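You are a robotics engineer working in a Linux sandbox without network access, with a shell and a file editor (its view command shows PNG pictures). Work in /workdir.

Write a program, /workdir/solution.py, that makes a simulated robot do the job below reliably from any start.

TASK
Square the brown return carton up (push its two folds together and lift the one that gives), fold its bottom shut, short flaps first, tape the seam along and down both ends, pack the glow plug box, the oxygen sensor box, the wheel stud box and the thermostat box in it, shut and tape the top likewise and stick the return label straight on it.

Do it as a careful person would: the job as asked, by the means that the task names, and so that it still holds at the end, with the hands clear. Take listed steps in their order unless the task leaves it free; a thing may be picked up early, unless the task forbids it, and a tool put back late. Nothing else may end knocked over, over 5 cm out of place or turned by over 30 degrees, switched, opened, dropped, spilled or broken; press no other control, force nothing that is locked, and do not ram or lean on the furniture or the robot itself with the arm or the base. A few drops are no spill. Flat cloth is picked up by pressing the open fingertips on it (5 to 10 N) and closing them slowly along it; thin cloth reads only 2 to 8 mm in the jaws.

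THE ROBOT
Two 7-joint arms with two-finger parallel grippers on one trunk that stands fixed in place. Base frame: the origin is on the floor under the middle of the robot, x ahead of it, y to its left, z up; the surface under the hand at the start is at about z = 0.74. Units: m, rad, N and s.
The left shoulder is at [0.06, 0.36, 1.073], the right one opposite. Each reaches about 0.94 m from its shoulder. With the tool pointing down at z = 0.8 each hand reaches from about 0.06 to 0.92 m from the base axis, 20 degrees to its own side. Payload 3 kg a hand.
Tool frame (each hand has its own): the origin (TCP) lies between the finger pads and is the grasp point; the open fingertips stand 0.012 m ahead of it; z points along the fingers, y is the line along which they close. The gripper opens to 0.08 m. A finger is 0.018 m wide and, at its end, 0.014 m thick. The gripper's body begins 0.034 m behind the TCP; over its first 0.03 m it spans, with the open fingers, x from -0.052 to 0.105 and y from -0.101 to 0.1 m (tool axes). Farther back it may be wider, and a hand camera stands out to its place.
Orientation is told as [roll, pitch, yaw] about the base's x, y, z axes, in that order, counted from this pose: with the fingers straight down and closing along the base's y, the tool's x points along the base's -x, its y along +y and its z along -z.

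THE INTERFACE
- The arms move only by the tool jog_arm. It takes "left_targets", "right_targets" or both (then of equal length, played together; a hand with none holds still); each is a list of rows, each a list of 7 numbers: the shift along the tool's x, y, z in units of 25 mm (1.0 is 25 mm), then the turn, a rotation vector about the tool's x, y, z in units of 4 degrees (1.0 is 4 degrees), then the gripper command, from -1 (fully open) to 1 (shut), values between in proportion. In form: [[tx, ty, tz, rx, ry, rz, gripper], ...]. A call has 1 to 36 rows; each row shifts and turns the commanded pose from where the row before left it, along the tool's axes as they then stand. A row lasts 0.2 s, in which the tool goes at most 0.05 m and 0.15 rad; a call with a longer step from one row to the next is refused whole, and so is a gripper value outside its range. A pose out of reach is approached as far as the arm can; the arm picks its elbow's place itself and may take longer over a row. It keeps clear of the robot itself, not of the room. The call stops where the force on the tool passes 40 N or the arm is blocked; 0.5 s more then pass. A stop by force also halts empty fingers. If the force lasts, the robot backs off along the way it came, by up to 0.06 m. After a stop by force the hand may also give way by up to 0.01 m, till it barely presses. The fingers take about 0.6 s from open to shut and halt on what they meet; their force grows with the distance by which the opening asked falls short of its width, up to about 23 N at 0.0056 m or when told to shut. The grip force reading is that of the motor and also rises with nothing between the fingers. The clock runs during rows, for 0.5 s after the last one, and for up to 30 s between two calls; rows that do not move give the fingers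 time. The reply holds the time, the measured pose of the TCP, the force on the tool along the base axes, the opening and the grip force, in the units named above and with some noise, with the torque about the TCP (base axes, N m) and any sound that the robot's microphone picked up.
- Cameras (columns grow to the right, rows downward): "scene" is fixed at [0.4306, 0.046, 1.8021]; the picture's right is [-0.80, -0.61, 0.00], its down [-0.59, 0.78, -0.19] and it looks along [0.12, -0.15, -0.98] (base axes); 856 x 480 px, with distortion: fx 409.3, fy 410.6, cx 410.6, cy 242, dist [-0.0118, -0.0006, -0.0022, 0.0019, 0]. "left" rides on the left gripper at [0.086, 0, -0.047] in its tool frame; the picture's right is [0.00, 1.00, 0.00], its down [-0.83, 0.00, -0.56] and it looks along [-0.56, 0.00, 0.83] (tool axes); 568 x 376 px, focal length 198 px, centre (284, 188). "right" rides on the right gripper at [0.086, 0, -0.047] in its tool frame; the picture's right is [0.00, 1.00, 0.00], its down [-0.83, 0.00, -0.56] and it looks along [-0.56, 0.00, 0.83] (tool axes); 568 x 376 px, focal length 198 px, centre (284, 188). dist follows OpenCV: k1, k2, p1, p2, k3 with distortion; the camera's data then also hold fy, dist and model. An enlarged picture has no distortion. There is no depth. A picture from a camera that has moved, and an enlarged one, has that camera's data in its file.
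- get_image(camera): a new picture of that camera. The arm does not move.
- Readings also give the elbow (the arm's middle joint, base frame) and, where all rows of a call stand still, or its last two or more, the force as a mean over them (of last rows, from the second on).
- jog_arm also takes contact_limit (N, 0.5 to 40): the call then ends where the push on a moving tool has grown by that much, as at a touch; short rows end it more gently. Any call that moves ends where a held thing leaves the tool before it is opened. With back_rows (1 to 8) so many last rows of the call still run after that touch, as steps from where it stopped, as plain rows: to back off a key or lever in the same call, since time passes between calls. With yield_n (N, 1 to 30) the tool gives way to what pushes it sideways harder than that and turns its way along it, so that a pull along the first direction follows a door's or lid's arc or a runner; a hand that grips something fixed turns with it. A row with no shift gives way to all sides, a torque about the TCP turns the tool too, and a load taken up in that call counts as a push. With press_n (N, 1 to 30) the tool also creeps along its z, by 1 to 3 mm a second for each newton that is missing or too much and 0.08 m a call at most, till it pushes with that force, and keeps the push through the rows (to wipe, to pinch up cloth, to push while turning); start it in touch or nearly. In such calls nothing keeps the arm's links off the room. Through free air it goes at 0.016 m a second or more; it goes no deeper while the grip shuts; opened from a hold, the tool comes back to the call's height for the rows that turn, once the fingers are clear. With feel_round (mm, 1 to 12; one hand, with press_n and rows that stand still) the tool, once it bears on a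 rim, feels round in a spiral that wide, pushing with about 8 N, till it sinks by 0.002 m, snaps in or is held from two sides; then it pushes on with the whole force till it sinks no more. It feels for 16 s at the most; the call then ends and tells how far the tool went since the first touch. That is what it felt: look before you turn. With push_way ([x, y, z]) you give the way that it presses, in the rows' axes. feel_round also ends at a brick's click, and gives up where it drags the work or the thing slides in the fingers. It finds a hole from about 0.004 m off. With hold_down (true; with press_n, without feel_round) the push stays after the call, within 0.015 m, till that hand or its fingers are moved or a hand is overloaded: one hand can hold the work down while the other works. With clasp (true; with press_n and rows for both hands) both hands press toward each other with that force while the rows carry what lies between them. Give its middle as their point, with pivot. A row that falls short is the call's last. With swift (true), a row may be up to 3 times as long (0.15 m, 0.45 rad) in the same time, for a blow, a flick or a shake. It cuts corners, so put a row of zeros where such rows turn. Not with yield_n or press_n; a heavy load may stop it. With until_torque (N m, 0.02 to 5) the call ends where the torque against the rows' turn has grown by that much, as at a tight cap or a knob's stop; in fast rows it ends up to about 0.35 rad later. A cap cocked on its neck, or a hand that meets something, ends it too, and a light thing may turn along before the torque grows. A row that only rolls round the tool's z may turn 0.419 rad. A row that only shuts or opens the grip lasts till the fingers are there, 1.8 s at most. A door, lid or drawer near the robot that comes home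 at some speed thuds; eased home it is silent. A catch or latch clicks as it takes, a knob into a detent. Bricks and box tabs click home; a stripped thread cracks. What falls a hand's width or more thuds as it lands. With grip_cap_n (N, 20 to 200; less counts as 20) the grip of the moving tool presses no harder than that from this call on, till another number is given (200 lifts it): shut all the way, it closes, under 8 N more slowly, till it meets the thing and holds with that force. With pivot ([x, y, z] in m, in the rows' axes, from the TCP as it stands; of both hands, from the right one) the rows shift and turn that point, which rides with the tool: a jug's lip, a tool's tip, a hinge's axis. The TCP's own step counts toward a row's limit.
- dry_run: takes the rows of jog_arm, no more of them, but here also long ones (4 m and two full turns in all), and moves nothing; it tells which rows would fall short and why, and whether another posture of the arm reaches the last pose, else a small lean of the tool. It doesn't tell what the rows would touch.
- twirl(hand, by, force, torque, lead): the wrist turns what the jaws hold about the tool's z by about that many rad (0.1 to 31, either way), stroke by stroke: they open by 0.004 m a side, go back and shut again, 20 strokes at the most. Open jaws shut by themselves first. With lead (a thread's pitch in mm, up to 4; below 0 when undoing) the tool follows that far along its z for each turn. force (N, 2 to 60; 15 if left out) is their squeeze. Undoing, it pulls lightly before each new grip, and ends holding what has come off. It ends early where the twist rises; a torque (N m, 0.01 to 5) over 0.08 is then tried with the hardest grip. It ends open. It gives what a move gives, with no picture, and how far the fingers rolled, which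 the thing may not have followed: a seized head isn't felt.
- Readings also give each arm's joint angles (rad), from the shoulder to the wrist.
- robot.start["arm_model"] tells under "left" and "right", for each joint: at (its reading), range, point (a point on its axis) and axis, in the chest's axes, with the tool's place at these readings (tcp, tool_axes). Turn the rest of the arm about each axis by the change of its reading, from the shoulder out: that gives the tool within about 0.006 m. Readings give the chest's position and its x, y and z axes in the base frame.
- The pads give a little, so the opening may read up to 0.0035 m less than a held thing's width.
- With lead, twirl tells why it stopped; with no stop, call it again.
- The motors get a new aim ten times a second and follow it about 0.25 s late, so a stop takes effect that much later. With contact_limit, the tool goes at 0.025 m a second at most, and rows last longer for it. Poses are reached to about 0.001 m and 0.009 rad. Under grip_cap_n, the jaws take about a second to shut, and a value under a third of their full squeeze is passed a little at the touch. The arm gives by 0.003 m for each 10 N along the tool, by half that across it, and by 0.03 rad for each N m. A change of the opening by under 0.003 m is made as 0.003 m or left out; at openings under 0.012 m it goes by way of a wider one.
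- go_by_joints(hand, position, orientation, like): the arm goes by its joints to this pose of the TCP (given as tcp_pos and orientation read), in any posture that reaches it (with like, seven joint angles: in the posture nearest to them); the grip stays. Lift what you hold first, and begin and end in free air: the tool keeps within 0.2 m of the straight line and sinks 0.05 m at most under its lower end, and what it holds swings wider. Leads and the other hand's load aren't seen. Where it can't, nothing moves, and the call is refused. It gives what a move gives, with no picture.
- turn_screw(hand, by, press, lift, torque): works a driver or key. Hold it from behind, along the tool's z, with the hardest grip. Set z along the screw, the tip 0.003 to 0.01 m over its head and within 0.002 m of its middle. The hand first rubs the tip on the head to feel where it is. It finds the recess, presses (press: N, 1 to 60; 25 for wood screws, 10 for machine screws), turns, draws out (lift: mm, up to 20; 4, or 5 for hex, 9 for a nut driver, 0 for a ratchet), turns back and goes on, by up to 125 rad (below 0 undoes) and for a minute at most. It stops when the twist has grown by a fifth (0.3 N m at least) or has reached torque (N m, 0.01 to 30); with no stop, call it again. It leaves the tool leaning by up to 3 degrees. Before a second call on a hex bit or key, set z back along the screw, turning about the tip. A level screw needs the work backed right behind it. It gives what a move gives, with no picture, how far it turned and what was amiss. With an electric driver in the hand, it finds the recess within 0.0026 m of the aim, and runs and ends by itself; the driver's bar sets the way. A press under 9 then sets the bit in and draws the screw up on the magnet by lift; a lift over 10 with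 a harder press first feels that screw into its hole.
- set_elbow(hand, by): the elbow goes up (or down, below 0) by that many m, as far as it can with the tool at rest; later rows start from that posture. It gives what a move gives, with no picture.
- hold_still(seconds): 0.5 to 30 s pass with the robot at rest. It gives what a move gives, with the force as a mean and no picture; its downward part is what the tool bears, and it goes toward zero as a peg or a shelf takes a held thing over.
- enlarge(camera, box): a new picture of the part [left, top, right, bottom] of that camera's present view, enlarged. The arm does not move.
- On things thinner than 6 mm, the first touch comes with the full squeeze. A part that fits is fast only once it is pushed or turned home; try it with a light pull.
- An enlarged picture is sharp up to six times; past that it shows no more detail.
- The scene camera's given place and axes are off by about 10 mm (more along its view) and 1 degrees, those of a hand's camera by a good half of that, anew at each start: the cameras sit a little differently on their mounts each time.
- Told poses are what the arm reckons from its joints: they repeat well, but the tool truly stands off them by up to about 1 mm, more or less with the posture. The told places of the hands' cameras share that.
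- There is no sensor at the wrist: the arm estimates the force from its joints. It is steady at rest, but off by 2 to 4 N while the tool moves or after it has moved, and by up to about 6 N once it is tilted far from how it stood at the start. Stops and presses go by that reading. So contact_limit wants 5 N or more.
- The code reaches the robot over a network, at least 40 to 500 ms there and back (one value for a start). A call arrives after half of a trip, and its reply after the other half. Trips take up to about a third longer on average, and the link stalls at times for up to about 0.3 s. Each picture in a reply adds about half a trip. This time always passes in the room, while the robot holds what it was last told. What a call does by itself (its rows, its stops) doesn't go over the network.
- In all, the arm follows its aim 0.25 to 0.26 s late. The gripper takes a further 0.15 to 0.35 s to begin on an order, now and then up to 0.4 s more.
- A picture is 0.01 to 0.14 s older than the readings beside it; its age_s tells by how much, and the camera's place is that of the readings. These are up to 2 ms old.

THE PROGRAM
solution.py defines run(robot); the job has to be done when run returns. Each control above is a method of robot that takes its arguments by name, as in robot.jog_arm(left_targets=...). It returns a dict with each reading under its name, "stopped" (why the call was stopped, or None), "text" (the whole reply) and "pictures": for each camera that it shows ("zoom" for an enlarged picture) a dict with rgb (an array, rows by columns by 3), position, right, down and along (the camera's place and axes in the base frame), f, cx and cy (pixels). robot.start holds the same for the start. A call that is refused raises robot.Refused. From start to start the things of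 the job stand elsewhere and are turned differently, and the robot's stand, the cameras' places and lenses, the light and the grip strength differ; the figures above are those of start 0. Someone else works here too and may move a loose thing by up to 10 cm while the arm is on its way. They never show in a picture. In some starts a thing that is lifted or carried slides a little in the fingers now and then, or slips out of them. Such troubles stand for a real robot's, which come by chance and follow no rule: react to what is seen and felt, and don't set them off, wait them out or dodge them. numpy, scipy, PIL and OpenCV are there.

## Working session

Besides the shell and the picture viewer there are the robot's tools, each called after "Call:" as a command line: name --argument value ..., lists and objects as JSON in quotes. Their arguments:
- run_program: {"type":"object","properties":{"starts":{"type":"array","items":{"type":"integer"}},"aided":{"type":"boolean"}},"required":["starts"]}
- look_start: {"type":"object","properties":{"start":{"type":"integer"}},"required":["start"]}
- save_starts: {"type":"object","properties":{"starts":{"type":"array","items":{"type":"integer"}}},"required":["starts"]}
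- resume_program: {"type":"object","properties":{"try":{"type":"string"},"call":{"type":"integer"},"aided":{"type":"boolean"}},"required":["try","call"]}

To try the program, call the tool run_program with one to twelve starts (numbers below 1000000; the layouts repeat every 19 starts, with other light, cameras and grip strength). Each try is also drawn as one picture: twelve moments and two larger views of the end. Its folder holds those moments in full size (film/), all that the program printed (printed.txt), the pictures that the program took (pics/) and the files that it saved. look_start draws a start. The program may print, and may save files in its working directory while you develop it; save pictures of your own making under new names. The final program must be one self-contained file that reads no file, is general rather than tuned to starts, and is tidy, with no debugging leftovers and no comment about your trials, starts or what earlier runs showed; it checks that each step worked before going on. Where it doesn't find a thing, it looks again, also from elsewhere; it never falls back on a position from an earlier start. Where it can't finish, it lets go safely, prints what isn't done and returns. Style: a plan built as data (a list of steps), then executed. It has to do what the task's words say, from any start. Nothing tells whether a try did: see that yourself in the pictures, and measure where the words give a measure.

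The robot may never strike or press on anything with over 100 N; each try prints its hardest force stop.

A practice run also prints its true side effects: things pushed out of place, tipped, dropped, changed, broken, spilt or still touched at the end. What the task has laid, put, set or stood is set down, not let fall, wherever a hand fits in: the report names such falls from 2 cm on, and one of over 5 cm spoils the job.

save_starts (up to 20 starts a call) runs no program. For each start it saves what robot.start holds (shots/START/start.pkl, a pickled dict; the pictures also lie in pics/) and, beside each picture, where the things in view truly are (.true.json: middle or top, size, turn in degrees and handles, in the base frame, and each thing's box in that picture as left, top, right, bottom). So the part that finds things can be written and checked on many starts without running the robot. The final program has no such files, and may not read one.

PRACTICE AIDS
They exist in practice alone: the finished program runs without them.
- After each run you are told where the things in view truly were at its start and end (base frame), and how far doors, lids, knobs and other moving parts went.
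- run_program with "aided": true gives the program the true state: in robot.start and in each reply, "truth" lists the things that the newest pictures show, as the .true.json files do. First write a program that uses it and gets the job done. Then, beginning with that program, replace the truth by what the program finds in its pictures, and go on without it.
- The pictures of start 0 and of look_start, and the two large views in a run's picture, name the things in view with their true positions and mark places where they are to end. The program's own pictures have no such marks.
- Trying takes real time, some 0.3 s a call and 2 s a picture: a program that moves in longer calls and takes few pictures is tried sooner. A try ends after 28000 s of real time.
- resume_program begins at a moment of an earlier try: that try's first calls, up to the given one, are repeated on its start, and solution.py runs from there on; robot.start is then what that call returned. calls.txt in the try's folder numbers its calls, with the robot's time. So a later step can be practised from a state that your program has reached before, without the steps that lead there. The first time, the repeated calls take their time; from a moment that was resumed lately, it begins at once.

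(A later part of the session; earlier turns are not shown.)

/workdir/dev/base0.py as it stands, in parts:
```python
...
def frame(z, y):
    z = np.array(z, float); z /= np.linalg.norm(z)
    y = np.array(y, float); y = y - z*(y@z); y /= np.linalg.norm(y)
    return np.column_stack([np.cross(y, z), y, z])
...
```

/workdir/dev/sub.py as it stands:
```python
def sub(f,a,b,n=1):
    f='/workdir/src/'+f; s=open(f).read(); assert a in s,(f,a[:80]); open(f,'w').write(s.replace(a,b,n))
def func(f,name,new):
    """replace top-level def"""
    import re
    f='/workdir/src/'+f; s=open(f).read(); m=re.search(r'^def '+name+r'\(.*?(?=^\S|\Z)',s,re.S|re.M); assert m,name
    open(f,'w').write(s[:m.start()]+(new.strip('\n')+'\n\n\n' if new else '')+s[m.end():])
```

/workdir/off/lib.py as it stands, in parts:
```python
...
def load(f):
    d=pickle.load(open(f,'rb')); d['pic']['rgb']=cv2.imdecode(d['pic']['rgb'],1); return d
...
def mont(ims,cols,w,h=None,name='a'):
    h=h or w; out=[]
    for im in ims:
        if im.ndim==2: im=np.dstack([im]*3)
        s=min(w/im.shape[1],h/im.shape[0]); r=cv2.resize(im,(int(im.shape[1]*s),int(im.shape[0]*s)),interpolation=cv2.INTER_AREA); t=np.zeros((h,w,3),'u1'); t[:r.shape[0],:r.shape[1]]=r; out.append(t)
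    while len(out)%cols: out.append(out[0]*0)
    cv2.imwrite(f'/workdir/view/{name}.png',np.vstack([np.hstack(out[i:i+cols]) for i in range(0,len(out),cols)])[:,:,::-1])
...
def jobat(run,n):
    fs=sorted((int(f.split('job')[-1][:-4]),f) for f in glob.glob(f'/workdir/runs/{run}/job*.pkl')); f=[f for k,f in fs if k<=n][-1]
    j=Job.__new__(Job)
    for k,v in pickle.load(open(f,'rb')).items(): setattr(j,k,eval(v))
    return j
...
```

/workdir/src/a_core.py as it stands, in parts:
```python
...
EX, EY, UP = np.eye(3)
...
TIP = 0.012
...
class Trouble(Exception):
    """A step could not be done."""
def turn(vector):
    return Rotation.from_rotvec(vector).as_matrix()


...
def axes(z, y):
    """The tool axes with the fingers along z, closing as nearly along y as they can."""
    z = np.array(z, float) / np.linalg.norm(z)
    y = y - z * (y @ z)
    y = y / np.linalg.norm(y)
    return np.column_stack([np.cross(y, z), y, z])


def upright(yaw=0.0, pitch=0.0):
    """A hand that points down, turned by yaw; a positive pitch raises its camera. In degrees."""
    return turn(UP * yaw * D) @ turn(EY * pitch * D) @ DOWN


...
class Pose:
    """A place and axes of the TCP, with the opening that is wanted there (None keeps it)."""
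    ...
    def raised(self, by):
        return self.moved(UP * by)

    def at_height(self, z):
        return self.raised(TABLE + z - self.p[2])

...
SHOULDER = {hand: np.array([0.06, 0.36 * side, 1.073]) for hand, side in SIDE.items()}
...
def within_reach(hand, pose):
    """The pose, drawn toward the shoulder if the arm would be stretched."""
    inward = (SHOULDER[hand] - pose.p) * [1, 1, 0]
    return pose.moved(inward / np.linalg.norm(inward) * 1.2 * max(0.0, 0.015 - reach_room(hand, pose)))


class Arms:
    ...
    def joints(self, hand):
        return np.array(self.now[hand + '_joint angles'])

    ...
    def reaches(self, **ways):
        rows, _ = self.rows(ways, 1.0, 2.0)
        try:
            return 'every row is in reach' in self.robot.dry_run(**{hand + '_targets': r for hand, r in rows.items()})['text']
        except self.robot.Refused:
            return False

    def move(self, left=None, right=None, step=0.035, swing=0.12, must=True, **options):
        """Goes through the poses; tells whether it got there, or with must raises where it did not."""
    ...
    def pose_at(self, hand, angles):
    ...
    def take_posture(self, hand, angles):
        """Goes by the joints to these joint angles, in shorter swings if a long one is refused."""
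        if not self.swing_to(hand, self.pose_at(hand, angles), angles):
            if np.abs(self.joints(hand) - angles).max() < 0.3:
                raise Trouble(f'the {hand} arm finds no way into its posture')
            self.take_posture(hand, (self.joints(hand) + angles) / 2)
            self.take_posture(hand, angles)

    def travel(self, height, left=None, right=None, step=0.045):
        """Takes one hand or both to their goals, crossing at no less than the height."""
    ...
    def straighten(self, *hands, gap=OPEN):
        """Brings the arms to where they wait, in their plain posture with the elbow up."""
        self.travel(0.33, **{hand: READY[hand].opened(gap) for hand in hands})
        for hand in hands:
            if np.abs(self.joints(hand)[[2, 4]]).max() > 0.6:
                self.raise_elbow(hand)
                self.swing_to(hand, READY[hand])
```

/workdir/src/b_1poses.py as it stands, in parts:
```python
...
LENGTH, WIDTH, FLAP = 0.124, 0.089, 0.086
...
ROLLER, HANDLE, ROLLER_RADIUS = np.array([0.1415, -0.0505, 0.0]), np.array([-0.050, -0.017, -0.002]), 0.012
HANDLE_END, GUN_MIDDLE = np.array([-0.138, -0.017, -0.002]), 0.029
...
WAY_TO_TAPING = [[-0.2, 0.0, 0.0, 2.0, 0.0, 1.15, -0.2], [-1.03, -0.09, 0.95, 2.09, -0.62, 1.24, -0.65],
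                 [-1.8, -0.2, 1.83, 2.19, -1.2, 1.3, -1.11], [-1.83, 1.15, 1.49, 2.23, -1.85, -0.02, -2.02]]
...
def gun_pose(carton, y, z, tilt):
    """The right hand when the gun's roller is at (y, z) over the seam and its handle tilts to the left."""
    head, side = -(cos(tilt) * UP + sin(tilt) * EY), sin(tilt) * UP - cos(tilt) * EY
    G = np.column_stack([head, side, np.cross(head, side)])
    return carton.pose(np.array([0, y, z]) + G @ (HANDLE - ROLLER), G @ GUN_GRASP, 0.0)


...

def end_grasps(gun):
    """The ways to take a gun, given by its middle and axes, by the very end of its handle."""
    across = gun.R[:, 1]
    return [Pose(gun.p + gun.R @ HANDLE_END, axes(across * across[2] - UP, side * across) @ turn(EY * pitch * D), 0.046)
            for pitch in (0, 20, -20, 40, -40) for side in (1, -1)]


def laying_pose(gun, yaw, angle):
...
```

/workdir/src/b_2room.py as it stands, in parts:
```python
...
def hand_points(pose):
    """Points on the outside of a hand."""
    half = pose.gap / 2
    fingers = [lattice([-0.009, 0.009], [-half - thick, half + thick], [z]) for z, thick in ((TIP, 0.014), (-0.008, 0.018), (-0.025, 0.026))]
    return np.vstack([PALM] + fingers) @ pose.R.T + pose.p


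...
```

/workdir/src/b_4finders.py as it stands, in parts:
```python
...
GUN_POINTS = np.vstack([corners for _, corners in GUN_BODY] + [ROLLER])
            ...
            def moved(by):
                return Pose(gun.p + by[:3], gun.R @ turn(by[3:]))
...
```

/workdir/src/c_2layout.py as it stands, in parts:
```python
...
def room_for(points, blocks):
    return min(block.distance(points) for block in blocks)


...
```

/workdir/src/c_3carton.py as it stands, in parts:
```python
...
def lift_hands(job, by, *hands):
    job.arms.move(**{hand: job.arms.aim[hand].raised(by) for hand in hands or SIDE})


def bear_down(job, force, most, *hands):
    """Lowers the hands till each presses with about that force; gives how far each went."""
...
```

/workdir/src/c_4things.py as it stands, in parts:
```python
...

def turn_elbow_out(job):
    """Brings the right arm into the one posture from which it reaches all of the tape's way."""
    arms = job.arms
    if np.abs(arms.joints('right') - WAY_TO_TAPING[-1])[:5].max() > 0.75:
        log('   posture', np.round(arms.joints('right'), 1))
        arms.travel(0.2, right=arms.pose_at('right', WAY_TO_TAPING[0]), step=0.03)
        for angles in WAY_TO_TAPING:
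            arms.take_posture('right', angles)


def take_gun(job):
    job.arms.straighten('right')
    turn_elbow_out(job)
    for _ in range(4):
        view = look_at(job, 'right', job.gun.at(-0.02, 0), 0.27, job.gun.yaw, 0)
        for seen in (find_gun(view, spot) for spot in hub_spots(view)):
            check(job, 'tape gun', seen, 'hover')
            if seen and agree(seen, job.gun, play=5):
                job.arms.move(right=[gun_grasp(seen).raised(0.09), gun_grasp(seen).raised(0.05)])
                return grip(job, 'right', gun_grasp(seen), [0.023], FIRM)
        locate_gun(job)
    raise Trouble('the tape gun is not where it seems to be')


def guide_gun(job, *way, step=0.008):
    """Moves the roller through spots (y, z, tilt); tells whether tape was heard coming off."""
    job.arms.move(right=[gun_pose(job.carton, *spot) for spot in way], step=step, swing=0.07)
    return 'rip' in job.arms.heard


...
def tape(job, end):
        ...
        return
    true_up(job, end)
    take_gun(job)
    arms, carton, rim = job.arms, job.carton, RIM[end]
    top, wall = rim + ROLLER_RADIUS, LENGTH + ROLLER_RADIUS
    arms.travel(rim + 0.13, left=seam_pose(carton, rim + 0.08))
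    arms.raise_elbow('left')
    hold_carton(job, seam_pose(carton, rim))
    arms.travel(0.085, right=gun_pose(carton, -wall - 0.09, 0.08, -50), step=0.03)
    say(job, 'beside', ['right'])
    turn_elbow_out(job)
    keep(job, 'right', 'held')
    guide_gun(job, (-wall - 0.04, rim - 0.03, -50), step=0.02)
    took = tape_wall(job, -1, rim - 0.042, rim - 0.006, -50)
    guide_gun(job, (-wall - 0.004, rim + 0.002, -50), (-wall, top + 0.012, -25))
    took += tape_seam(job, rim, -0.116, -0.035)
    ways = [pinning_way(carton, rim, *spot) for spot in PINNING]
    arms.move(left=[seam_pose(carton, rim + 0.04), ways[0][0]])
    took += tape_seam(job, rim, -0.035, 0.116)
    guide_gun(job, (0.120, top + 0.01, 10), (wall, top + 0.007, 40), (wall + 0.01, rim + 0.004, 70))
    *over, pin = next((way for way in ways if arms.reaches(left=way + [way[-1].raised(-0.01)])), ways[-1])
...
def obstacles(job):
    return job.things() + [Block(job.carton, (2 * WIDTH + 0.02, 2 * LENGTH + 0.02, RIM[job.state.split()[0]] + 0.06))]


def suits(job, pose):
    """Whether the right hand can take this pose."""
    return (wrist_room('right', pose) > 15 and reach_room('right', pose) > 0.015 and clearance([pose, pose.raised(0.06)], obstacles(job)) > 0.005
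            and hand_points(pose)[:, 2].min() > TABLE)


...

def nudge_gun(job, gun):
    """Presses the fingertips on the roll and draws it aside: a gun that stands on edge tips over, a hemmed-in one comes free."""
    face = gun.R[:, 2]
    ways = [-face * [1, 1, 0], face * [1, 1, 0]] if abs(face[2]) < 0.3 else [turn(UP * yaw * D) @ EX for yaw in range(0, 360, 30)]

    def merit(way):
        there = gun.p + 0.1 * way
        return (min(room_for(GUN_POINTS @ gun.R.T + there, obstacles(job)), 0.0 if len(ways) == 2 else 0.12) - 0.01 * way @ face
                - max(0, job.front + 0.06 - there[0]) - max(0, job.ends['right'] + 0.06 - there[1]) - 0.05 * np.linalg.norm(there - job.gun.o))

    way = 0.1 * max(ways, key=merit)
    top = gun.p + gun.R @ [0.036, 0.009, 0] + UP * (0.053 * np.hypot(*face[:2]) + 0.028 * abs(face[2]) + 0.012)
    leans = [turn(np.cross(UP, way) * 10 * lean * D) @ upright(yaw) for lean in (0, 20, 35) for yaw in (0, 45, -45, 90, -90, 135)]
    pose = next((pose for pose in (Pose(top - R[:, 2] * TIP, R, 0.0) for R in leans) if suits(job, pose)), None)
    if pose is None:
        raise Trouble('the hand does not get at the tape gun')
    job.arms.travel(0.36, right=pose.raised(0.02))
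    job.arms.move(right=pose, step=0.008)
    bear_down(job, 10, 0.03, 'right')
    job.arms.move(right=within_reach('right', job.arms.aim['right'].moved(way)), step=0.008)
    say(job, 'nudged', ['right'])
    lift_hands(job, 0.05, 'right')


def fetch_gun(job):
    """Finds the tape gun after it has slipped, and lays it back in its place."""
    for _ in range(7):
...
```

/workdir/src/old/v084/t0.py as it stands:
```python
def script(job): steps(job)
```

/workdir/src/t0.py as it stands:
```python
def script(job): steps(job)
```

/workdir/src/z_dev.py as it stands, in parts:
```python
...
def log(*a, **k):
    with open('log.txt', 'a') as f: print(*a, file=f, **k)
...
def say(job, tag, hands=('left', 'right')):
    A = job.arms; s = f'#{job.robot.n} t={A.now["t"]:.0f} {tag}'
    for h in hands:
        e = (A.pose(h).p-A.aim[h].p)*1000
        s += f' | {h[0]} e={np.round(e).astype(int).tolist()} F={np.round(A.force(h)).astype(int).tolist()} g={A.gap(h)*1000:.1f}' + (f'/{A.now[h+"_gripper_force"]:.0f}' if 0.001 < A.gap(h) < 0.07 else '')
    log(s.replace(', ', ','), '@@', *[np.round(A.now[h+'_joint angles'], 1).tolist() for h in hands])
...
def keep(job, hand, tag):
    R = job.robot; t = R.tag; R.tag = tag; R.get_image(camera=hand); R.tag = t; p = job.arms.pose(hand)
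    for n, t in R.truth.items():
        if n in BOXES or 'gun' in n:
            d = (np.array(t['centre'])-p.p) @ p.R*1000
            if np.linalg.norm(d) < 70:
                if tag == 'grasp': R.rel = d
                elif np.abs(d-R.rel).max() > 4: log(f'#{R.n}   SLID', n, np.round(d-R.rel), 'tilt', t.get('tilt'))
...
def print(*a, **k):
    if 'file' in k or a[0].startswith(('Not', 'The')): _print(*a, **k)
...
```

```bash
cd /workdir/src; cat b_2room.py c_1survey.py c_2layout.py
```

```text
# ---------------------------------------------------------------- room for the hands

def lattice(xs, ys, zs):
    return np.stack(np.meshgrid(xs, ys, zs), -1).reshape(-1, 3)


PALM = np.vstack([lattice([-0.022, 0.022], np.linspace(-0.101, 0.101, 11), [-0.034, -0.06, -0.09]),
                  lattice([-0.056, -0.04], [-0.03, 0, 0.03], [-0.046, -0.085]),
                  lattice([0.045, 0.072, 0.09, 0.111], [-0.022, 0, 0.022], [-0.049, -0.086]),
                  lattice([-0.045, 0, 0.045], [-0.045, 0, 0.045], [-0.12, -0.16, -0.2])])


def hand_points(pose):
    """Points on the outside of a hand."""
    half = pose.gap / 2
    fingers = [lattice([-0.009, 0.009], [-half - thick, half + thick], [z]) for z, thick in ((TIP, 0.014), (-0.008, 0.018), (-0.025, 0.026))]
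    return np.vstack([PALM] + fingers) @ pose.R.T + pose.p


class Block:
    """Something box-shaped that stands on the table, perhaps leaning along its x by so much for each metre of height."""

    def __init__(self, frame, size, lean=0.0):
        self.frame, self.size, self.lean = frame, np.array(size, float), lean

    def distance(self, points):
        """How far the nearest of the points is from it; below 0 when one is inside."""
        local = self.frame.local(points)
        out = np.abs(local - local[:, 2:] * self.lean * EX) - self.size * [0.5, 0.5, 1]
        return (np.linalg.norm(np.maximum(out, 0), axis=1) + np.minimum(out.max(axis=1), 0)).min()

    def corners(self):
        return self.frame.place(lattice([-0.5, 0.5], [-0.5, 0.5], [0, 1]) * self.size)

    def outline(self):
        """Points round its foot."""
        points = lattice(np.linspace(-0.5, 0.5, 9), np.linspace(-0.5, 0.5, 9), [0])
        return self.frame.place(points[np.abs(points).max(axis=1) > 0.49] * self.size)

    def gap_to(self, other):
        return min(self.distance(other.outline()), other.distance(self.outline()))


def clearance(poses, blocks):
    """The least room that the hand has at any of the poses."""
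    points = np.vstack([hand_points(pose) for pose in poses])
    return min((block.distance(points) for block in blocks), default=1.0)

# ---------------------------------------------------------------- looking round

CALIBRATION = {'left': ((0.55, 0.25, 0.45, 40, 12), (0.45, 0.35, 0.45, -5, 0), (0.55, 0.2, 0.45, -45, 12), (0.55, 0.14, 0.35, -15, 25), (0.52, 0.2, 0.45, 0, 15)),
               'right': ((0.55, -0.5, 0.45, -30, 12), (0.45, -0.6, 0.45, 15, 0), (0.55, -0.45, 0.45, 50, 12), (0.55, -0.36, 0.35, 20, 25), (0.52, -0.5, 0.45, 0, 15))}
CARTON_VIEWS = ((0.56, 0, 5), (0.5, 65, -15), (0.56, -35, 10), (0.5, 35, -10))
SEARCH = {'left': ((0.13, 0), (0.25, -35), (-0.08, 0), (0.05, 30), (-0.25, -20)), 'right': ((-0.25, 0), (-0.55, 0), (-0.7, 25), (-0.4, -30), (0.0, 20))}


class Job:
    """The robot and what is known about the things so far."""

    def __init__(self, robot):
        self.robot, self.arms = robot, Arms(robot)
        self.cameras, self.ends = {}, {}
        self.front = self.poster = self.label = self.gun = None
        self.blank = self.blank_goal = self.station = self.lying_place = self.carton = None
        self.state = 'flat'
        self.boxes, self.taken_from, self.taped = {}, {}, set()

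    def fixtures(self):
        """What has to stay where it is."""
        blocks = [Block(self.label.shifted(0.026, 0), (0.12, 0.118, FEEDER_HEIGHT)), Block(self.label, (0.114, 0.076, FEEDER_HEIGHT))]
        blocks += [Block(self.gun.shifted(x, y), size) for x, y, size in GUN_PARTS if 'right' not in self.taken_from]
        return blocks + [self.poster] * bool(self.poster)

    def things(self, *but):
        return self.fixtures() + [box for name, box in self.boxes.items() if name not in but]


def bring(job, height=0.36, **goals):
    away = {hand: goal for hand, goal in goals.items() if np.linalg.norm(job.arms.aim[hand].p - goal.p) > 0.003}
    if away:
        job.arms.travel(height, **away)


def park(job, *hands):
    bring(job, **{hand: PARK[hand] for hand in hands or SIDE})


def look(job, hand):
    return View(job.robot.get_image(camera=hand)['pictures'][hand], *job.cameras[hand])


def look_at(job, hand, *lookout):
    """A picture of a spot with one hand, the other being out of its way."""
    park(job, *(other for other in SIDE if other != hand))
    bring(job, **{hand: lookout_pose(hand, *lookout)})
    return look(job, hand)


def close_up(job, hand, view, spot, reach):
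    """An enlarged picture of the part of a view that lies about a spot."""
    middle, half = view.pixels(spot), view.focal * reach / ((spot - view.eye) @ view.R[:, 2])
    box = np.clip([middle - half, middle + half], 0, view.size)
    part = View(job.robot.enlarge(camera=hand, box=[int(v) for v in box.ravel()])['pictures']['zoom'], *job.cameras[hand])
    points = grid(spot, EX, EY, reach, reach / 20)
    shared = view.shows(points) & part.shows(points)
    part.table = view.table * (part.sample(points)[shared].sum() + 1) / (view.sample(points)[shared].sum() + 1)
    return part


def calibrate(job):
    """Takes pictures from several sides, to learn how the cameras sit on the hands and where the table's edges are."""
    arms, shots, fronts = job.arms, {hand: [] for hand in SIDE}, []
    for places in zip(*CALIBRATION.values()):
        arms.travel(0.33, **{hand: Pose([x, y, TABLE + z], upright(yaw, pitch), OPEN) for hand, (x, y, z, yaw, pitch) in zip(SIDE, places)})
        for hand in SIDE:
            shots[hand].append((job.robot.get_image(camera=hand)['pictures'][hand], arms.pose(hand).opened(OPEN)))
    for hand, side in SIDE.items():
        correction, agreeing = camera_correction(shots[hand])
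        log(hand, agreeing, end=' ')
        if agreeing < 25:
            raise Trouble(f'the pictures of the {hand} camera do not fit together')
        view = View(shots[hand][-1][0], correction)
        view.table = table_colour(view)
        job.cameras[hand] = correction, view.table
        front, job.ends[hand] = find_table(view, side)
        fronts.append(front)
    job.front = float(np.mean(fronts))


def locate(job, name, hand, last, spots, find, reach):
    """Looks for a thing where it last was, and then from several places over the table."""
    lookouts = [(np.array([job.front + 0.22, y, TABLE]), 0.52, yaw) for y, yaw in SEARCH[hand]]
    for lookout in lookouts if last is None else [(last, 0.32 + reach / 2), *lookouts]:
        view = look_at(job, hand, *lookout)
        for spot in sorted(spots(view), key=lambda spot: np.linalg.norm(spot - lookout[0])):
            found = find(close_up(job, hand, view, spot, reach), spot)
            if found:
                check(job, name, found, lookout[1:] if len(lookout) > 2 and last is not None else '')
                return found
    raise Trouble(f'the {name} is nowhere to be seen')


def locate_box(job, name):
    """Finds a box on the table, or strikes it off the list if it is in the carton."""
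    if job.state == 'top wide open':
        park(job, 'right')
        bring(job, 0.25, left=inside_pose(job.carton, -0.05, 0, 0.25, 25, gap=OPEN))
        if shows_inside(look(job, 'left'), job.carton, name):
            check(job, name, job.carton, 'packed')
            del job.boxes[name]
            return
    last = job.boxes[name].frame.o if name in job.boxes else None
    job.boxes[name] = locate(job, name, 'left', last, lambda view: spots_of(view, 0.04, 0.0007, 0.009, box_colour(name)),
                             lambda view, spot: find_box(view, name, spot), 0.1)


def locate_label(job):
    job.label = locate(job, 'return label', 'left', job.label and job.label.at(0, 0, FEEDER_HEIGHT),
                       lambda view: spots_of(view, FEEDER_HEIGHT, 0.005, 0.012, paper), find_label_on_feeder, 0.12)


def locate_gun(job):
    job.gun = locate(job, 'tape gun', 'right', job.gun and job.gun.o, hub_spots, find_gun, 0.22)


def locate_blank(job):
    job.blank = locate(job, 'flat carton', 'right', job.blank and job.blank.at(0, -0.085),
                       lambda view: spots_of(view, 0.01, 0.05, 0.2, bare_board), find_blank, 0.26)


def survey(job):
    locate_label(job)
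    for name in BOXES:
        locate_box(job, name)
    job.poster = find_poster(look_at(job, 'right', np.array([job.front + 0.35, job.ends['left'] - 0.63, TABLE]), 0.52, 0, 5), job.front)
    locate_blank(job)
    locate_gun(job)


def agree(one, other, period=360, play=1.0):
    return np.linalg.norm(one.o - other.o) < 0.008 * play and abs(wrap(one.yaw - other.yaw, period)) < 7 * play


def see_carton(job, *states):
    """Finds the carton, in whichever of the states fits best, and looks anew for boxes that are no longer where they were."""
    totals, places = dict.fromkeys(states, 0.0), {}
    for height, yaw, steepest in CARTON_VIEWS:
        bring(job, right=lookout_pose('right', job.carton.at(0, 0, 0.15), height, job.carton.yaw + yaw, steepest),
              left=lookout_pose('left', np.array([job.front + 0.2, 0.24, TABLE]), 0.5) if job.boxes else PARK['left'])
        view = look(job, 'right')
        for state in totals:
            carton, share, skew, angles = find_carton(view, job.carton, *STATES[state], job.things())
            check_carton(job, state, carton, share, skew, angles)
            totals[state] += share
            if share > 0.9 and abs(skew) < 0.014:
                places.setdefault(state, carton)
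        best, *others = sorted(totals, key=totals.get, reverse=True)
        if best in places and all(totals[best] > totals[other] + 0.012 for other in others):
            job.carton, job.state = places[best], best
            check_carton(job, best)
            return notice_changes(job)
    raise Trouble('the carton does not have the shape that it should')


def notice_changes(job):
    view = look(job, 'left') if job.boxes else None
    for name, box in list(job.boxes.items()):
        seen = find_box(view, name, box.frame.o, least=0.7)
        if view.shows(box.corners()).all() and not (seen and agree(seen.frame, box.frame, 90, 1.6)):
            log('changed', name)
            locate_box(job, name)
    park(job)


# ---------------------------------------------------------------- where to work

ORIGIN = Frame((0, 0), 0)
STATION_X, STATION_Y = (0.485, 0.645), (-0.25, -0.15)


def sheet(x0, x1, y0, y1, z):
    return lattice(np.linspace(x0, x1, 12), np.linspace(y0, y1, 16), [z])


def low_points(poses, *more):
    """The points of the hands at these poses about the origin, and more, that are low enough to meet something."""
    points = np.vstack([ORIGIN.local(hand_points(pose)) for pose in poses] + list(more))
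    return points[(points[:, 2] < 0.11) | (points[:, 0] > 0.15)]


def squaring_sweep():
    poses = [pose for stage in ((2, -0.008), (30,), (60,), (95,)) for pose in squaring_poses(ORIGIN, *stage)]
    poses += [rolled_pose(ORIGIN.shifted(0, -SHIFT - 0.01), WIDTH, 0, pinch_pose(0.05, back)) for back in (0, 0.04)]
    return low_points(poses, sheet(-0.14, 0.14, -0.315, 0.135, 0))


def station_sweep():
    poses = [rolled_pose(ORIGIN, MIDDLE_TO_FLAP_END, 0, clasp_pose(hand, off)) for hand in SIDE for off in (0, 0.02)]
    poses += [splay_pose(ORIGIN, hand, kind, -SPLAY[kind][hand]) for hand in SIDE for kind in SPLAY]
    return low_points(poses, sheet(-0.1, 0.1, -0.135, 0.135, 0), sheet(-0.175, 0.175, -0.21, 0.21, RIM['top'] - 0.015))


def closing_sweep():
    rim = RIM['top']
    poses = [folding_pose(ORIGIN, hand, kind, rim, angle) for hand in SIDE for kind in SPLAY for angle in (-60, -30, 0, 30)]
    poses += [gun_pose(ORIGIN, LENGTH + y, rim + z, 70) for y, z in ((0.006, -0.045), (0.03, -0.045), (0.07, 0))]
    return low_points(poses + [seam_pose(ORIGIN, rim)], sheet(-0.03, 0.03, LENGTH, LENGTH + 0.2, rim - 0.06))


def laying_sweep():
    poses = [rolled_pose(ORIGIN, WIDTH + off, 90, clasp_pose(hand, off)) for hand in SIDE for off in (0, 0.012)]
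    poses += [rolled_pose(ORIGIN, WIDTH, 0, pinch_pose(0.05, back)) for back in (0, 0.04)]
    return low_points(poses, sheet(-0.14, 0.06, -0.135, 0.135, 0))


def room_for(points, blocks):
    return min(block.distance(points) for block in blocks)


def in_the_way(job, points):
    return [name for name, box in job.boxes.items() if box.distance(points) < 0.014]


def sliding_sweep(blank, goal):
    return np.vstack([blank.toward(goal, share).place(sheet(-0.136, 0.136, -0.29, 0.12, 0)) for share in (0.25, 0.5, 0.75)])


def rolling_sweep(goal, station):
    tube = goal.shifted(0, -SHIFT - 0.01)
    return np.vstack([tube.toward(station.shifted(-0.1, 0), share).place(sheet(-0.14, 0.14, -0.13, 0.13, 0)) for share in (0.3, 0.6)])


def crowding(lying):
    """How much too near the left wrist comes to the right arm's foot when it takes the lying carton there."""
    return max(0, 0.21 - np.linalg.norm((lying.at(-0.36, LENGTH) - SHOULDER['right'])[:2]))


def choose_station(job):
    """The spot for the standing carton: in reach of both arms, well on the table and clear of the fixtures."""
    sweep, closing, fixtures = station_sweep(), closing_sweep(), job.fixtures()

    def merit(station):
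        points = station.place(sweep)
        room = min(room_for(points, fixtures), room_for(station.place(closing), fixtures), 0.025)
        far = np.linalg.norm((station.o - SHOULDER['left'])[:2])
        return (room - 2 * max(0, far - 0.775) - 2 * max(0, job.front + 0.125 - station.o[0])
                - 0.06 * np.linalg.norm(station.o[:2] - [0.58, -0.2]) - 0.001 * len(in_the_way(job, points)))

    spots = lattice(np.linspace(*STATION_X, 17), np.linspace(*STATION_Y, 9), [0])
    return max((Frame(spot, np.interp(spot[0], [0.48, 0.525, 0.56], [1, 2, 7])) for spot in spots), key=merit)


def choose_lying_place(job):
    """The spot near the station where the carton rests halfway through being turned over."""
    sweep, fixtures = laying_sweep(), job.fixtures()

    def merit(place):
        return (min(room_for(place.place(sweep), fixtures), 0.022) - max(0, job.front + 0.1 - place.o[0]) - crowding(place)
                - 0.05 * np.linalg.norm(job.station.local(place.o) - [0.03, 0, 0]) - 0.0002 * abs(place.yaw - job.station.yaw))

    offsets = lattice(np.linspace(-0.03, 0.06, 7), np.linspace(-0.04, 0.06, 6), [-15, -10, -5, 0, 5, 10])
    return max((job.station.shifted(*offset) for offset in offsets), key=merit)


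def choose_blank_goal(job):
    """The spot near the station where there is room to square the carton up."""
    sweep, fixtures = squaring_sweep(), job.fixtures()

    def merit(goal):
        points = np.vstack([goal.place(sweep), rolling_sweep(goal, job.station)])
        room = min(room_for(points, fixtures), room_for(sliding_sweep(job.blank, goal), fixtures) + 0.015, 0.022)
        reach = reach_room('left', squaring_poses(goal, 95)[0])
        off = job.station.local(goal.o)[:2] - [0.01, 0.09]
        return (room - max(0, 0.02 - reach) - max(0, job.front + 0.11 - goal.at(0, -0.1)[0]) - crowding(goal.shifted(0, -SHIFT))
                - 0.05 * np.linalg.norm(off) - 0.0002 * abs(goal.yaw - job.station.yaw) - 0.002 * len(in_the_way(job, points)))

    offsets = lattice(np.linspace(-0.09, 0.09, 10), np.linspace(-0.04, 0.18, 12), [-20, -15, -10, -5, 0, 5, 10])
    return max((job.station.shifted(*offset) for offset in offsets), key=merit)


def lay_out_work(job):
    job.station = choose_station(job)
    job.blank_goal, job.lying_place = choose_blank_goal(job), choose_lying_place(job)
    log('station', np.round(job.station.o[:2], 3), 'goal', np.round(job.station.local(job.blank_goal.o)[:2], 2), round(job.blank_goal.yaw), 'lying', np.round(job.station.local(job.lying_place.o)[:2], 2), round(job.lying_place.yaw))


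def whole_sweep(job):
    """All the room that the work on the carton still needs."""
    sweeps = [job.station.place(station_sweep()), job.lying_place.place(laying_sweep())]
    if job.state in ('flat', 'tube'):
        sweeps += [job.blank_goal.place(squaring_sweep()), sliding_sweep(job.blank, job.blank_goal), rolling_sweep(job.blank_goal, job.station)]
    return np.vstack(sweeps)


def open_carton(frame):
    return [Block(frame, (2 * WIDTH, 0.38, 0.17)), Block(frame, (0.32, 2 * LENGTH, 0.17))]


def grasp_merit(grasp, others):
    if wrist_room('left', grasp) < 15 or reach_room('left', grasp) < 0.01:
        return -1.0
    return min(clearance([grasp, grasp.raised(0.02)], others), 0.014 - 0.018 * abs(grasp.R[2, 1])) + 1e-5 * wrist_room('left', grasp)


def best_grasp(box, others, *styles):
    """The grasp of a box that leaves the most room to the others, and that room."""
    grasps = [grasp for style in styles for grasp in box_grasps(box, *style)]
    merits = [grasp_merit(grasp, others) for grasp in grasps]
    return grasps[int(np.argmax(merits))], max(merits)


def free_spot(job, name, grasp, sweep):
    """A place near a box where it is out of the way and can be taken up again, and the hand's pose there."""
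    box, others = job.boxes[name], job.things(name)
    spots = lattice(np.arange(max(job.front + 0.065, 0.33), 0.9, 0.02), np.arange(-0.1, job.ends['left'] - 0.055, 0.02), [0, 45, -45, 90, -90])
    spots = sorted(spots, key=lambda spot: np.linalg.norm(spot[:2] - box.frame.o[:2]) + 0.0005 * abs(spot[2]))
    for margin, (x, y, yaw) in product((0.028, 0.017), spots):
        there = Block(Frame((x, y), box.frame.yaw + yaw), box.size)
        if x > job.front + 0.42 or there.distance(sweep) < margin or min(there.gap_to(other) for other in others) < 1.25 * margin:
            continue
        pose = there.frame.pose(box.frame.local(grasp.p), box.frame.R.T @ grasp.R, grasp.gap)
        if grasp_merit(pose, others) > 0.008 and best_grasp(there, others + open_carton(job.station), BERTHS[name][:2])[1] > 0.011:
            return there, pose
    raise Trouble(f'there is no free place for the {name}')


def next_to_move(job, sweep):
    """The box to move next, if any is in the way or stands too close to be taken for packing."""
    names = list(job.boxes)
    cramped = [name for k, name in enumerate(names)
               if best_grasp(job.boxes[name], job.things(*names[:k + 1]) + open_carton(job.station), BERTHS[name][:2])[1] < 0.007]
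    wanted = in_the_way(job, sweep) + cramped
    if not wanted:
        return None
    room = {name: best_grasp(box, job.things(name), *ANY_GRASP)[1] for name, box in job.boxes.items()}
    name = max(wanted, key=lambda name: (min(room[name], 0.005), job.boxes[name].frame.o[1]))
    if room[name] < 0.003:
        neighbours = [other for other in names if other != name and room[other] > 0.003 and job.boxes[other].gap_to(job.boxes[name]) < 0.06]
        return min(neighbours, key=lambda other: job.boxes[other].gap_to(job.boxes[name]), default=name)
    return name
```

```bash
cd /workdir; cat off/lib.py | head -70; ls runs | tail -8; ls runs/098_start154 | head -40; cat runs/098_start154/log.txt | cut -c1-170 | tail -32
```

```text
import sys, glob, numpy as np
src=''.join(open(f).read()+'\n' for f in ['/workdir/src/a_core.py']+sorted(glob.glob('/workdir/src/b_*.py'))+sorted(glob.glob('/workdir/src/c_*.py')))
keep=log=say=check=check_carton=mark=snap=lambda *a,**k: None
exec(compile(src,'src','exec'))
sys.path.insert(0,'/workdir/dev')
import aik
np.set_printoptions(precision=2,suppress=True,linewidth=200)
def options(hand,pose,n=36):
    Q,m=aik.solve(hand,pose.p,pose.R,n); k=(Q[:,1]>=0)&(Q[:,9]>0.95); return np.c_[Q[k][:,:10],m[k]]
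def best(hand,poses):
    return aik.best_path(hand,[(p.p,p.R) for p in poses])
MIR=np.diag([1.,-1,1])
def asright(hand,pose): return (pose.p,pose.R) if hand=='right' else (MIR@pose.p,MIR@pose.R@MIR)
def options(hand,pose,n=36):
    Q,m=aik.solve('right',*asright(hand,pose),n); k=(Q[:,1]>=0)&(Q[:,9]>0.95); return np.c_[Q[k][:,:10],m[k]]
def best(hand,poses): return aik.best_path('right',[asright(hand,p) for p in poses])
def top(hand,pose):
    o=options(hand,pose,120)
    if not len(o): return None
    return o[np.argmax(np.minimum(o[:,-1],0.5)*0.3+o[:,9])]
import pickle
_M=pickle.load(open('/workdir/shots/0/start.pkl','rb'))['arm_model']
def fk(hand,q,pts=False):
    m=_M[hand]; R=np.eye(3); t=np.zeros(3); P=[]
    for a,p,at,qq in zip(m['axis'],m['point'],m['at'],q):
        a=R@a; p=R@p+t; P.append(p+[0,0,1.073]); Q=turn(a/np.linalg.norm(a)*(qq-at)); R=Q@R; t=Q@(t-p)+p
    po=Pose(R@m['tcp']+t+[0,0,1.073],R@Rotation.from_matrix(np.array(m['tool_axes']).T).as_matrix())
    return (po,np.array(P)) if pts else po
def load(f):
    d=pickle.load(open(f,'rb')); d['pic']['rgb']=cv2.imdecode(d['pic']['rgb'],1); return d
def pics(run): return [load(f) for f in sorted(glob.glob(f'/workdir/runs/{run}*/p0*.pkl'))]
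def mont(ims,cols,w,h=None,name='a'):
    h=h or w; out=[]
    for im in ims:
        if im.ndim==2: im=np.dstack([im]*3)
        s=min(w/im.shape[1],h/im.shape[0]); r=cv2.resize(im,(int(im.shape[1]*s),int(im.shape[0]*s)),interpolation=cv2.INTER_AREA); t=np.zeros((h,w,3),'u1'); t[:r.shape[0],:r.shape[1]]=r; out.append(t)
    while len(out)%cols: out.append(out[0]*0)
    cv2.imwrite(f'/workdir/view/{name}.png',np.vstack([np.hstack(out[i:i+cols]) for i in range(0,len(out),cols)])[:,:,::-1])
def tcp(d,hand): return Pose(d[hand+'_tcp_pos'],Rotation.from_euler('xyz',d[hand+'_orientation']).as_matrix()@DOWN)
def views(run):
    C=pickle.load(open(glob.glob(f'/workdir/runs/{run}*/cal.pkl')[0],'rb')); P=pics(run)
    for d in P: d['view']=View(d['pic'],C[d['kw']['camera']])
    return P
class J: pass
def jobat(run,n):
    fs=sorted((int(f.split('job')[-1][:-4]),f) for f in glob.glob(f'/workdir/runs/{run}/job*.pkl')); f=[f for k,f in fs if k<=n][-1]
    j=Job.__new__(Job)
    for k,v in pickle.load(open(f,'rb')).items(): setattr(j,k,eval(v))
    return j
def viewat(run,n):
    d=load(f'/workdir/runs/{run}/p{n:04d}.pkl'); j=jobat(run,n); return View(d['pic'],*j.cameras[d['kw']['camera']]),j,d
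def outline(view,parts,col=(0,255,0),im=None):
    im=view.rgb.copy() if im is None else im
    for p in parts: cv2.polylines(im,[cv2.convexHull(np.int32(view.pixels(p)*16))],True,col,1,cv2.LINE_AA,4)
    return im
def segs(hand,q):
    po,P=fk(hand,q,True); z=po.R[:,2]
    return {'upper':(P[0],P[2]),'elbow':(P[2],P[3]),'fore':(P[3],P[4]),'wrist':(P[4],po.p-z*0.207),'j7':(po.p-z*0.25,po.p-z*0.1),'palm':(po.p-z*0.06+po.R[:,1]*0.08,po.p-z*0.06-po.R[:,1]*0.08),'cam':(po.p-z*0.065,po.p-z*0.065+po.R[:,0]*0.09)}
def segd(a,b):
    t=np.linspace(0,1,25)[:,None]; A=a[0]+(a[1]-a[0])*t; B=b[0]+(b[1]-b[0])*t
    return np.linalg.norm(A[:,None]-B[None],axis=2).min()
def nearest(ql,qr,n=4):
    L,R=segs('left',ql),segs('right',qr)
    return sorted((round(segd(a,b),3),i,j) for i,a in L.items() for j,b in R.items())[:n]
import json
def truth(s):
    T={}
    for f in glob.glob(f'/workdir/shots/{s}/pics/*.true.json'):
        j=json.load(open(f)); j=j if isinstance(j,list) else j.get('things') or j.get('truth')
        for t in j: T[t['name']]=t
096_start156
097_start17
097_start9
098_start141
098_start145
098_start146
098_start154
098_start158
calls.txt
film
film.png
job1.pkl
job21.pkl
job46.pkl
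log.txt
p0004.pkl
p0005.pkl
p0008.pkl
p0009.pkl
p0012.pkl
p0013.pkl
p0016.pkl
p0017.pkl
p0020.pkl
p0021.pkl
p0026.pkl
p0027.pkl
p0028.pkl
p0029.pkl
p0030.pkl
p0031.pkl
p0032.pkl
p0033.pkl
p0034.pkl
p0035.pkl
p0040.pkl
p0043.pkl
p0044.pkl
p0045.pkl
p0046.pkl
p0057.pkl
p0060.pkl
p0084.pkl
p0085.pkl
p0088.pkl
p0089.pkl
p0092.pkl
p0093.pkl
#177   MOVED red tape gun [  7 -18  -3] -1
#184   !dry_run right hand would fall short: row 3, 4, 5, 6 (row 3: joint 5, 6 at its end (1 is at the shoulder); short by 0.006 m and 0.157 rad; another posture of the a
   by joints right
   gun fit 0.90 0.0219
#205   see tape gun  from home [ 9 32 48] yaw 113 tilt 92 ('err', [0, 2, 0], 90)
#215   MOVED red tape gun [91 36  0] 0
#215 t=273 nudged | r e=[0,-1,4] F=[-4,-1,8] g=0.0 @@ [-0.3, 0.6, 0.2, 1.8, -0.2, 0.8, -0.0]
   gun fit 0.87 0.0230
#234   see tape gun  from home [99 78 47] yaw 117 tilt 91 ('err', [0, 2, -1], 90)
#244   MOVED red tape gun [ 74  35 -23] -3
#244 t=306 nudged | r e=[0,1,-1] F=[-2,0,-2] g=0.0 @@ [-0.3, 0.9, 0.3, 1.3, -0.3, 1.0, -0.7]
   gun fit 0.88 0.0245
#263   see tape gun  from home [170 121  29] yaw 113 tilt 7 ('err', [2, 0, 0], 0)
#266   !jog_arm stopped in row 4 (right hand): F changed by as much as was asked
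TROUBLE a move was cut short: stopped in row 4 (right hand): the force on the tool changed by as much as was asked; the commanded pose now lies on the row's line, as far 
#267   S  red=[202,-251,29]/114/0
   gun fit 0.88 0.0245
#293   see tape gun  from home [173 118  28] yaw 114 tilt 6 ('err', [1, 1, 0], 0)
#296   !jog_arm stopped in row 4 (right hand): F changed by as much as was asked
TROUBLE a move was cut short: stopped in row 4 (right hand): the force on the tool changed by as much as was asked; the commanded pose now lies on the row's line, as far 
#297   S  red=[204,-255,29]/114/0
   gun fit 0.89 0.0243
#323   see tape gun  from home [177 114  28] yaw 114 tilt 7 ('err', [2, 0, 0], 0)
#326   !jog_arm stopped in row 4 (right hand): F changed by as much as was asked
TROUBLE a move was cut short: stopped in row 4 (right hand): the force on the tool changed by as much as was asked; the commanded pose now lies on the row's line, as far 
#327   S  red=[206,-258,29]/115/0
   gun fit 0.88 0.0244
#355   see tape gun  from home [179 113  27] yaw 115 tilt 6 ('err', [2, 0, -1], 0)
#358   !jog_arm stopped in row 4 (right hand): F changed by as much as was asked
TROUBLE a move was cut short: stopped in row 4 (right hand): the force on the tool changed by as much as was asked; the commanded pose now lies on the row's line, as far 
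#359   S  red=[210,-263,29]/116/0
END 359 t=467
```

```bash
cd /workdir; ls runs/098_start154/film; grep -n -E "^ *(26[3-8]) " runs/098_start154/calls.txt | cut -c1-200; cat > /tmp/a.py <<'E'
exec(open('/workdir/off/lib.py').read())
P=sorted(glob.glob('/workdir/runs/098_start154/p02[56]*.pkl')); print([p[-8:] for p in P])
d=load('/workdir/runs/098_start154/p0267.pkl'); print(d['right_tcp_pos'],d['right_wrist_force'],d['right_ft_torque'],d['right_finger_gap'],d['right_joint angles'])
for n,t in d['all'].items():
    if 'gun' in n or 'roll' in n or 'poster' in n: print(n,t)
j=jobat('098_start154',267); print(j.poster.frame.o,j.poster.size,j.poster.lean,j.gun.o,j.gun.yaw)
im=d['pic']['rgb']; p=d['pic']; x=np.array(d['right_tcp_pos'])-p['position']; z=x@p['along']; u,v=int(p['cx']+p['f']*(x@p['right'])/z),int(p['cy']+p['f']*(x@p['down'])/z)
mont([im[max(0,v-80):v+80,max(0,u-100):u+100],load(P[-2])['pic']['rgb']],2,500,400)
E
python3 /tmp/a.py
```

```text
00_0s.png
01_29s.png
02_51s.png
03_78s.png
04_107s.png
05_134s.png
06_181s.png
07_232s.png
08_290s.png
09_354s.png
10_421s.png
11_467s.png
263:263 324.1 s enlarge
264:264 325.8 s dry_run
265:265 332.8 s jog_arm
266:266 335.1 s jog_arm
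267:267 335.3 s get_image
268:268 336.4 s jog_arm
['0250.pkl', '0251.pkl', '0254.pkl', '0255.pkl', '0258.pkl', '0259.pkl', '0262.pkl', '0263.pkl', '0267.pkl']
[0.8686, -0.5402, 0.7859] [-0.1, 1.3, 2.5] [-0.05, 0.23, 0.03] 0.046 [-0.302, 1.185, 0.23, 1.063, -1.203, 0.716, -1.321]
red tape gun {'name': 'red tape gun', 'centre': [0.806, -0.437, 0.769], 'size': [0.307, 0.125, 0.058], 'yaw': 114.0, 'tilt': 0, 'foot_top_z': [0.74, 0.798], 'handles': [[0.86, -0.515, 0.769]]}
parcel tape roll {'name': 'parcel tape roll', 'centre': [1.0, -0.5, 0.764], 'size': [0.108, 0.108, 0.048], 'yaw': -90.0, 'tilt': 0, 'foot_top_z': [0.74, 0.788]}
[ 0.96 -0.12  0.74] [0.2  0.45 0.28] 0.38 [ 0.63 -0.54  0.74] -4.169958622390547
```

View /workdir/view/a.png

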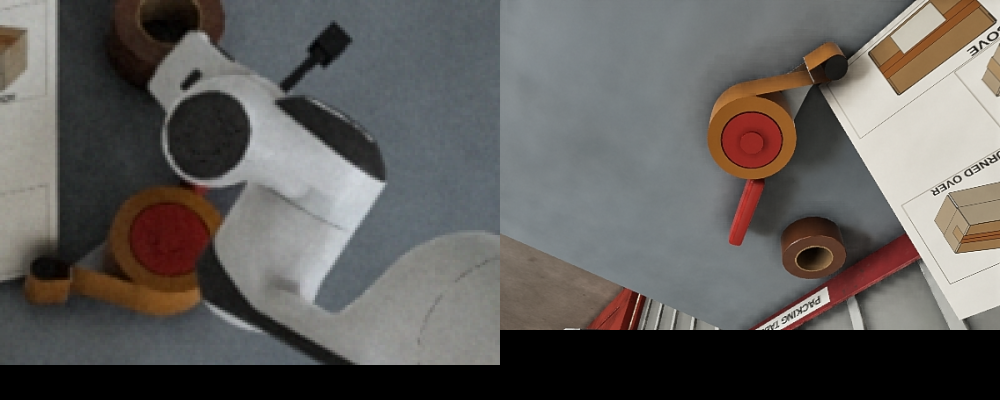

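```bash
cd /workdir/src; cat > /tmp/e.py <<'E'
exec(open('/workdir/dev/sub.py').read())
f='c_4things.py'
func(f,'turn_elbow_out','''def turn_elbow_out(job):
    """Brings the right arm into the one posture from which it reaches all of the tape's way."""
    arms = job.arms
    arms.straighten('right')
    arms.travel(0.2, right=arms.pose_at('right', WAY_TO_TAPING[0]))
    for angles in WAY_TO_TAPING:
        arms.take_posture('right', angles)
''')
sub(f,'''    job.arms.straighten('right')
    turn_elbow_out(job)
''','''    turn_elbow_out(job)
''')
sub(f,'''    arms.travel(0.085, right=gun_pose(carton, -wall - 0.09, 0.08, -50), step=0.03)
    say(job, 'beside', ['right'])
    turn_elbow_out(job)
    keep(job, 'right', 'held')
''','''    bring_gun(job, rim)
''')
sub(f,'''def guide_gun(job''','''def bring_gun(job, rim):
    """Carries the gun low over the table to the carton's right end, and makes sure that the arm gets to the other end from there."""
    arms, wall = job.arms, LENGTH + ROLLER_RADIUS
    beside = gun_pose(job.carton, -wall - 0.09, 0.08, -50)
    course = (-wall, -0.042, -50), (-wall, 0.024, -25), (-0.116, 0.01, 10), (0.116, 0.01, 10), (wall, 0.02, 40), (wall, -0.043, 70)
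    arms.travel(0.085, right=beside, step=0.03)
    say(job, 'beside', ['right'])
    if abs(arms.joints('right')[6]) > 2.6:
        log('   posture')
        arms.move(right=beside.at_height(0.22))
        arms.take_posture('right', WAY_TO_TAPING[-1])
        arms.move(right=beside.at_height(0.2))
    keep(job, 'right', 'held')


def guide_gun(job''')
sub(f,'''    course = (-wall, -0.042, -50), (-wall, 0.024, -25), (-0.116, 0.01, 10), (0.116, 0.01, 10), (wall, 0.02, 40), (wall, -0.043, 70)
''','')
func(f,'nudge_gun','''def nudge_gun(job, gun):
    """Presses the fingertips on the roll and draws it aside: a gun that stands on edge tips over, a hemmed-in one comes free."""
    face = gun.R[:, 2]
    on_edge = abs(face[2]) < 0.3
    ways = [-face * [1, 1, 0], face * [1, 1, 0]] if on_edge else [turn(UP * yaw * D) @ EX for yaw in range(0, 360, 30)]

    def merit(way):
        there = gun.p + 0.1 * way
        return (min(room_for(GUN_POINTS @ gun.R.T + there, obstacles(job)), 0.0 if on_edge else 0.08) - 0.01 * way @ face
                - max(0, job.front + 0.06 - there[0]) - max(0, job.ends['right'] + 0.06 - there[1])
                - max(0, np.linalg.norm((there - SHOULDER['right'])[:2]) - 0.7) - 0.05 * np.linalg.norm(there - job.gun.o))

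    way = max(ways, key=merit)
    top = gun.p + gun.R @ [0.036, 0.009, 0] + UP * (0.053 * np.hypot(*face[:2]) + 0.028 * abs(face[2]) + 0.012) + 0.02 * on_edge * way
    leans = [upright(yaw) if not lean else turn(turn(UP * side * D) @ EX * lean * D) @ upright(yaw)
             for lean in (0, 20, 35) for side in range(0, 360 if lean else 1, 45) for yaw in (0, 45, -45, 90, -90, 135)]
    pose = next((pose for pose in (Pose(top - R[:, 2] * TIP, R, 0.0) for R in leans) if suits(job, pose)), None)
    if pose is None:
        raise Trouble('the hand does not get at the tape gun')
    job.arms.travel(0.36, right=pose.raised(0.02))
    job.arms.move(right=pose, step=0.008)
    bear_down(job, 8 if on_edge else 11, 0.03, 'right')
    job.arms.move(right=within_reach('right', job.arms.aim['right'].moved(0.1 * way)), step=0.008)
    say(job, 'nudged', ['right'])
    lift_hands(job, 0.05, 'right')
''')
sub(f,'''    leans = [upright(yaw) if not lean else turn(turn(UP * side * D) @ EX * lean * D) @ upright(yaw)
''','''    leans = [turn(turn(UP * side * D) @ EX * lean * D) @ upright(yaw)
''')
f='b_1poses.py'
func(f,'end_grasps','''def end_grasps(gun):
    """The ways to take a gun, given by its middle and axes, by the very end of its handle without meeting its roll."""
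    across, roll = gun.R[:, 1], gun.p + gun.R @ [0.036, 0.009, 0]
    grasps = [Pose(gun.p + gun.R @ HANDLE_END, axes(across * across[2] - UP, side * across) @ turn(EY * pitch * D), 0.046)
              for pitch in (0, 20, -20, 40, -40) for side in (1, -1)]
    return [grasp for grasp in grasps if np.linalg.norm(hand_points(grasp) - roll, axis=1).min() > 0.07]
''')
E
python3 /tmp/e.py; cat runs 2>/dev/null; grep -h "beside" /workdir/runs/098*/log.txt | cut -c1-150; grep -n "def find_fallen_gun" -A32 b_4finders.py
```

```text
beside [-1.5  1.5  1.1  1.8 -2.1 -0.2 -1.8] [True, True]
beside [-1.6  1.5  1.1  1.8 -2.4 -0.3 -1.6] [True, True]
beside [-1.6  1.5  1.1  1.8 -2.3 -0.3 -1.6] [True, True]
beside [-1.6  1.4  1.   1.8 -2.2 -0.4 -1.6] [True, True]
beside [-1.7  1.4  1.1  1.8 -2.4 -0.4 -1.5] [True, True]
beside [-2.4  1.7  1.1  2.5 -1.2  0.1 -3.1] [False, False]
beside [-2.4  1.7  1.1  2.5 -1.2  0.1 -3.1] [False, False]
beside [-2.4  1.7  1.1  2.5 -1.2  0.1 -3.1] [False, False]
155:def find_fallen_gun(views, near):
156-    """The middle and the axes of a tape gun that lies anyhow near a spot, from pictures from several sides."""
157-    def fitter(cell):
158-        charts = [Map(view, near, 0.04, 0.24, cell) for view in views]
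159-        seen = [np.uint8(RED * chart.coloured('red') + TAPE * chart.coloured('tape')) for chart in charts]
160-
161-        def counts(gun):
162-            painted = [paint_gun(chart, gun) * chart.shown for chart in charts]
163-            return sum(int(drawn[drawn == cells].sum()) for drawn, cells in zip(painted, seen)), sum(int(drawn.sum()) for drawn in painted)
164-
165-        def misfit(gun):
166-            right, drawn = counts(gun)
167-            return (drawn - 2 * right) * cell ** 2
168-
169-        def refine(gun):
170-            def moved(by):
171-                return Pose(gun.p + by[:3], gun.R @ turn(by[3:]))
172-            return moved(descend(lambda by: misfit(moved(by)), np.zeros(6), np.array([3, 3, 3, 80, 50, 50]) * cell))
173-        return charts, seen, counts, misfit, refine
174-
175-    charts, seen, _, misfit, refine = fitter(0.004)
176-    middle = middle_of_red(charts, seen)
177-    turns = Rotation.from_euler('xyz', lattice(np.arange(0, 360, 45), [-50, -25, 0, 25, 50], np.arange(0, 360, 20)) * D).as_matrix()
178-    guesses = [Pose(2 * middle - middle_of_red(charts, [paint_gun(chart, Pose(middle, R)) for chart in charts]), R) for R in turns]
179-    gun = min(map(refine, sorted(guesses, key=misfit)[:6]), key=misfit)
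180-    _, _, counts, _, refine = fitter(0.0015)
181-    gun = refine(gun)
182-    right, drawn = counts(gun)
183-    log('   gun fit %.2f %.4f' % (right / max(drawn, 1), drawn * 0.0015 ** 2 / len(views)))
184-    return gun if right > 0.72 * drawn else None
185-
186-
187-def find_poster(view, front):
```

```bash
cd /workdir/src; cat > /tmp/e.py <<'E'
exec(open('/workdir/dev/sub.py').read())
f='c_4things.py'
sub(f,'''    arms.travel(0.085, right=beside, step=0.03)
''','''    course = (-wall, -0.042, -50), (-wall, 0.024, -25), (-0.116, 0.01, 10), (0.116, 0.01, 10), (wall, 0.02, 40), (wall, -0.043, 70)
    arms.travel(0.085, right=beside, step=0.03)
''')
sub(f,'''    if abs(arms.joints('right')[6]) > 2.6:
''','''    if abs(arms.joints('right')[6]) > 2.7 or not arms.reaches(right=[gun_pose(job.carton, y, rim + z, tilt) for y, z, tilt in course]):
''')
E
python3 /tmp/e.py; ./B t0.py
```

```text
(no output)
```

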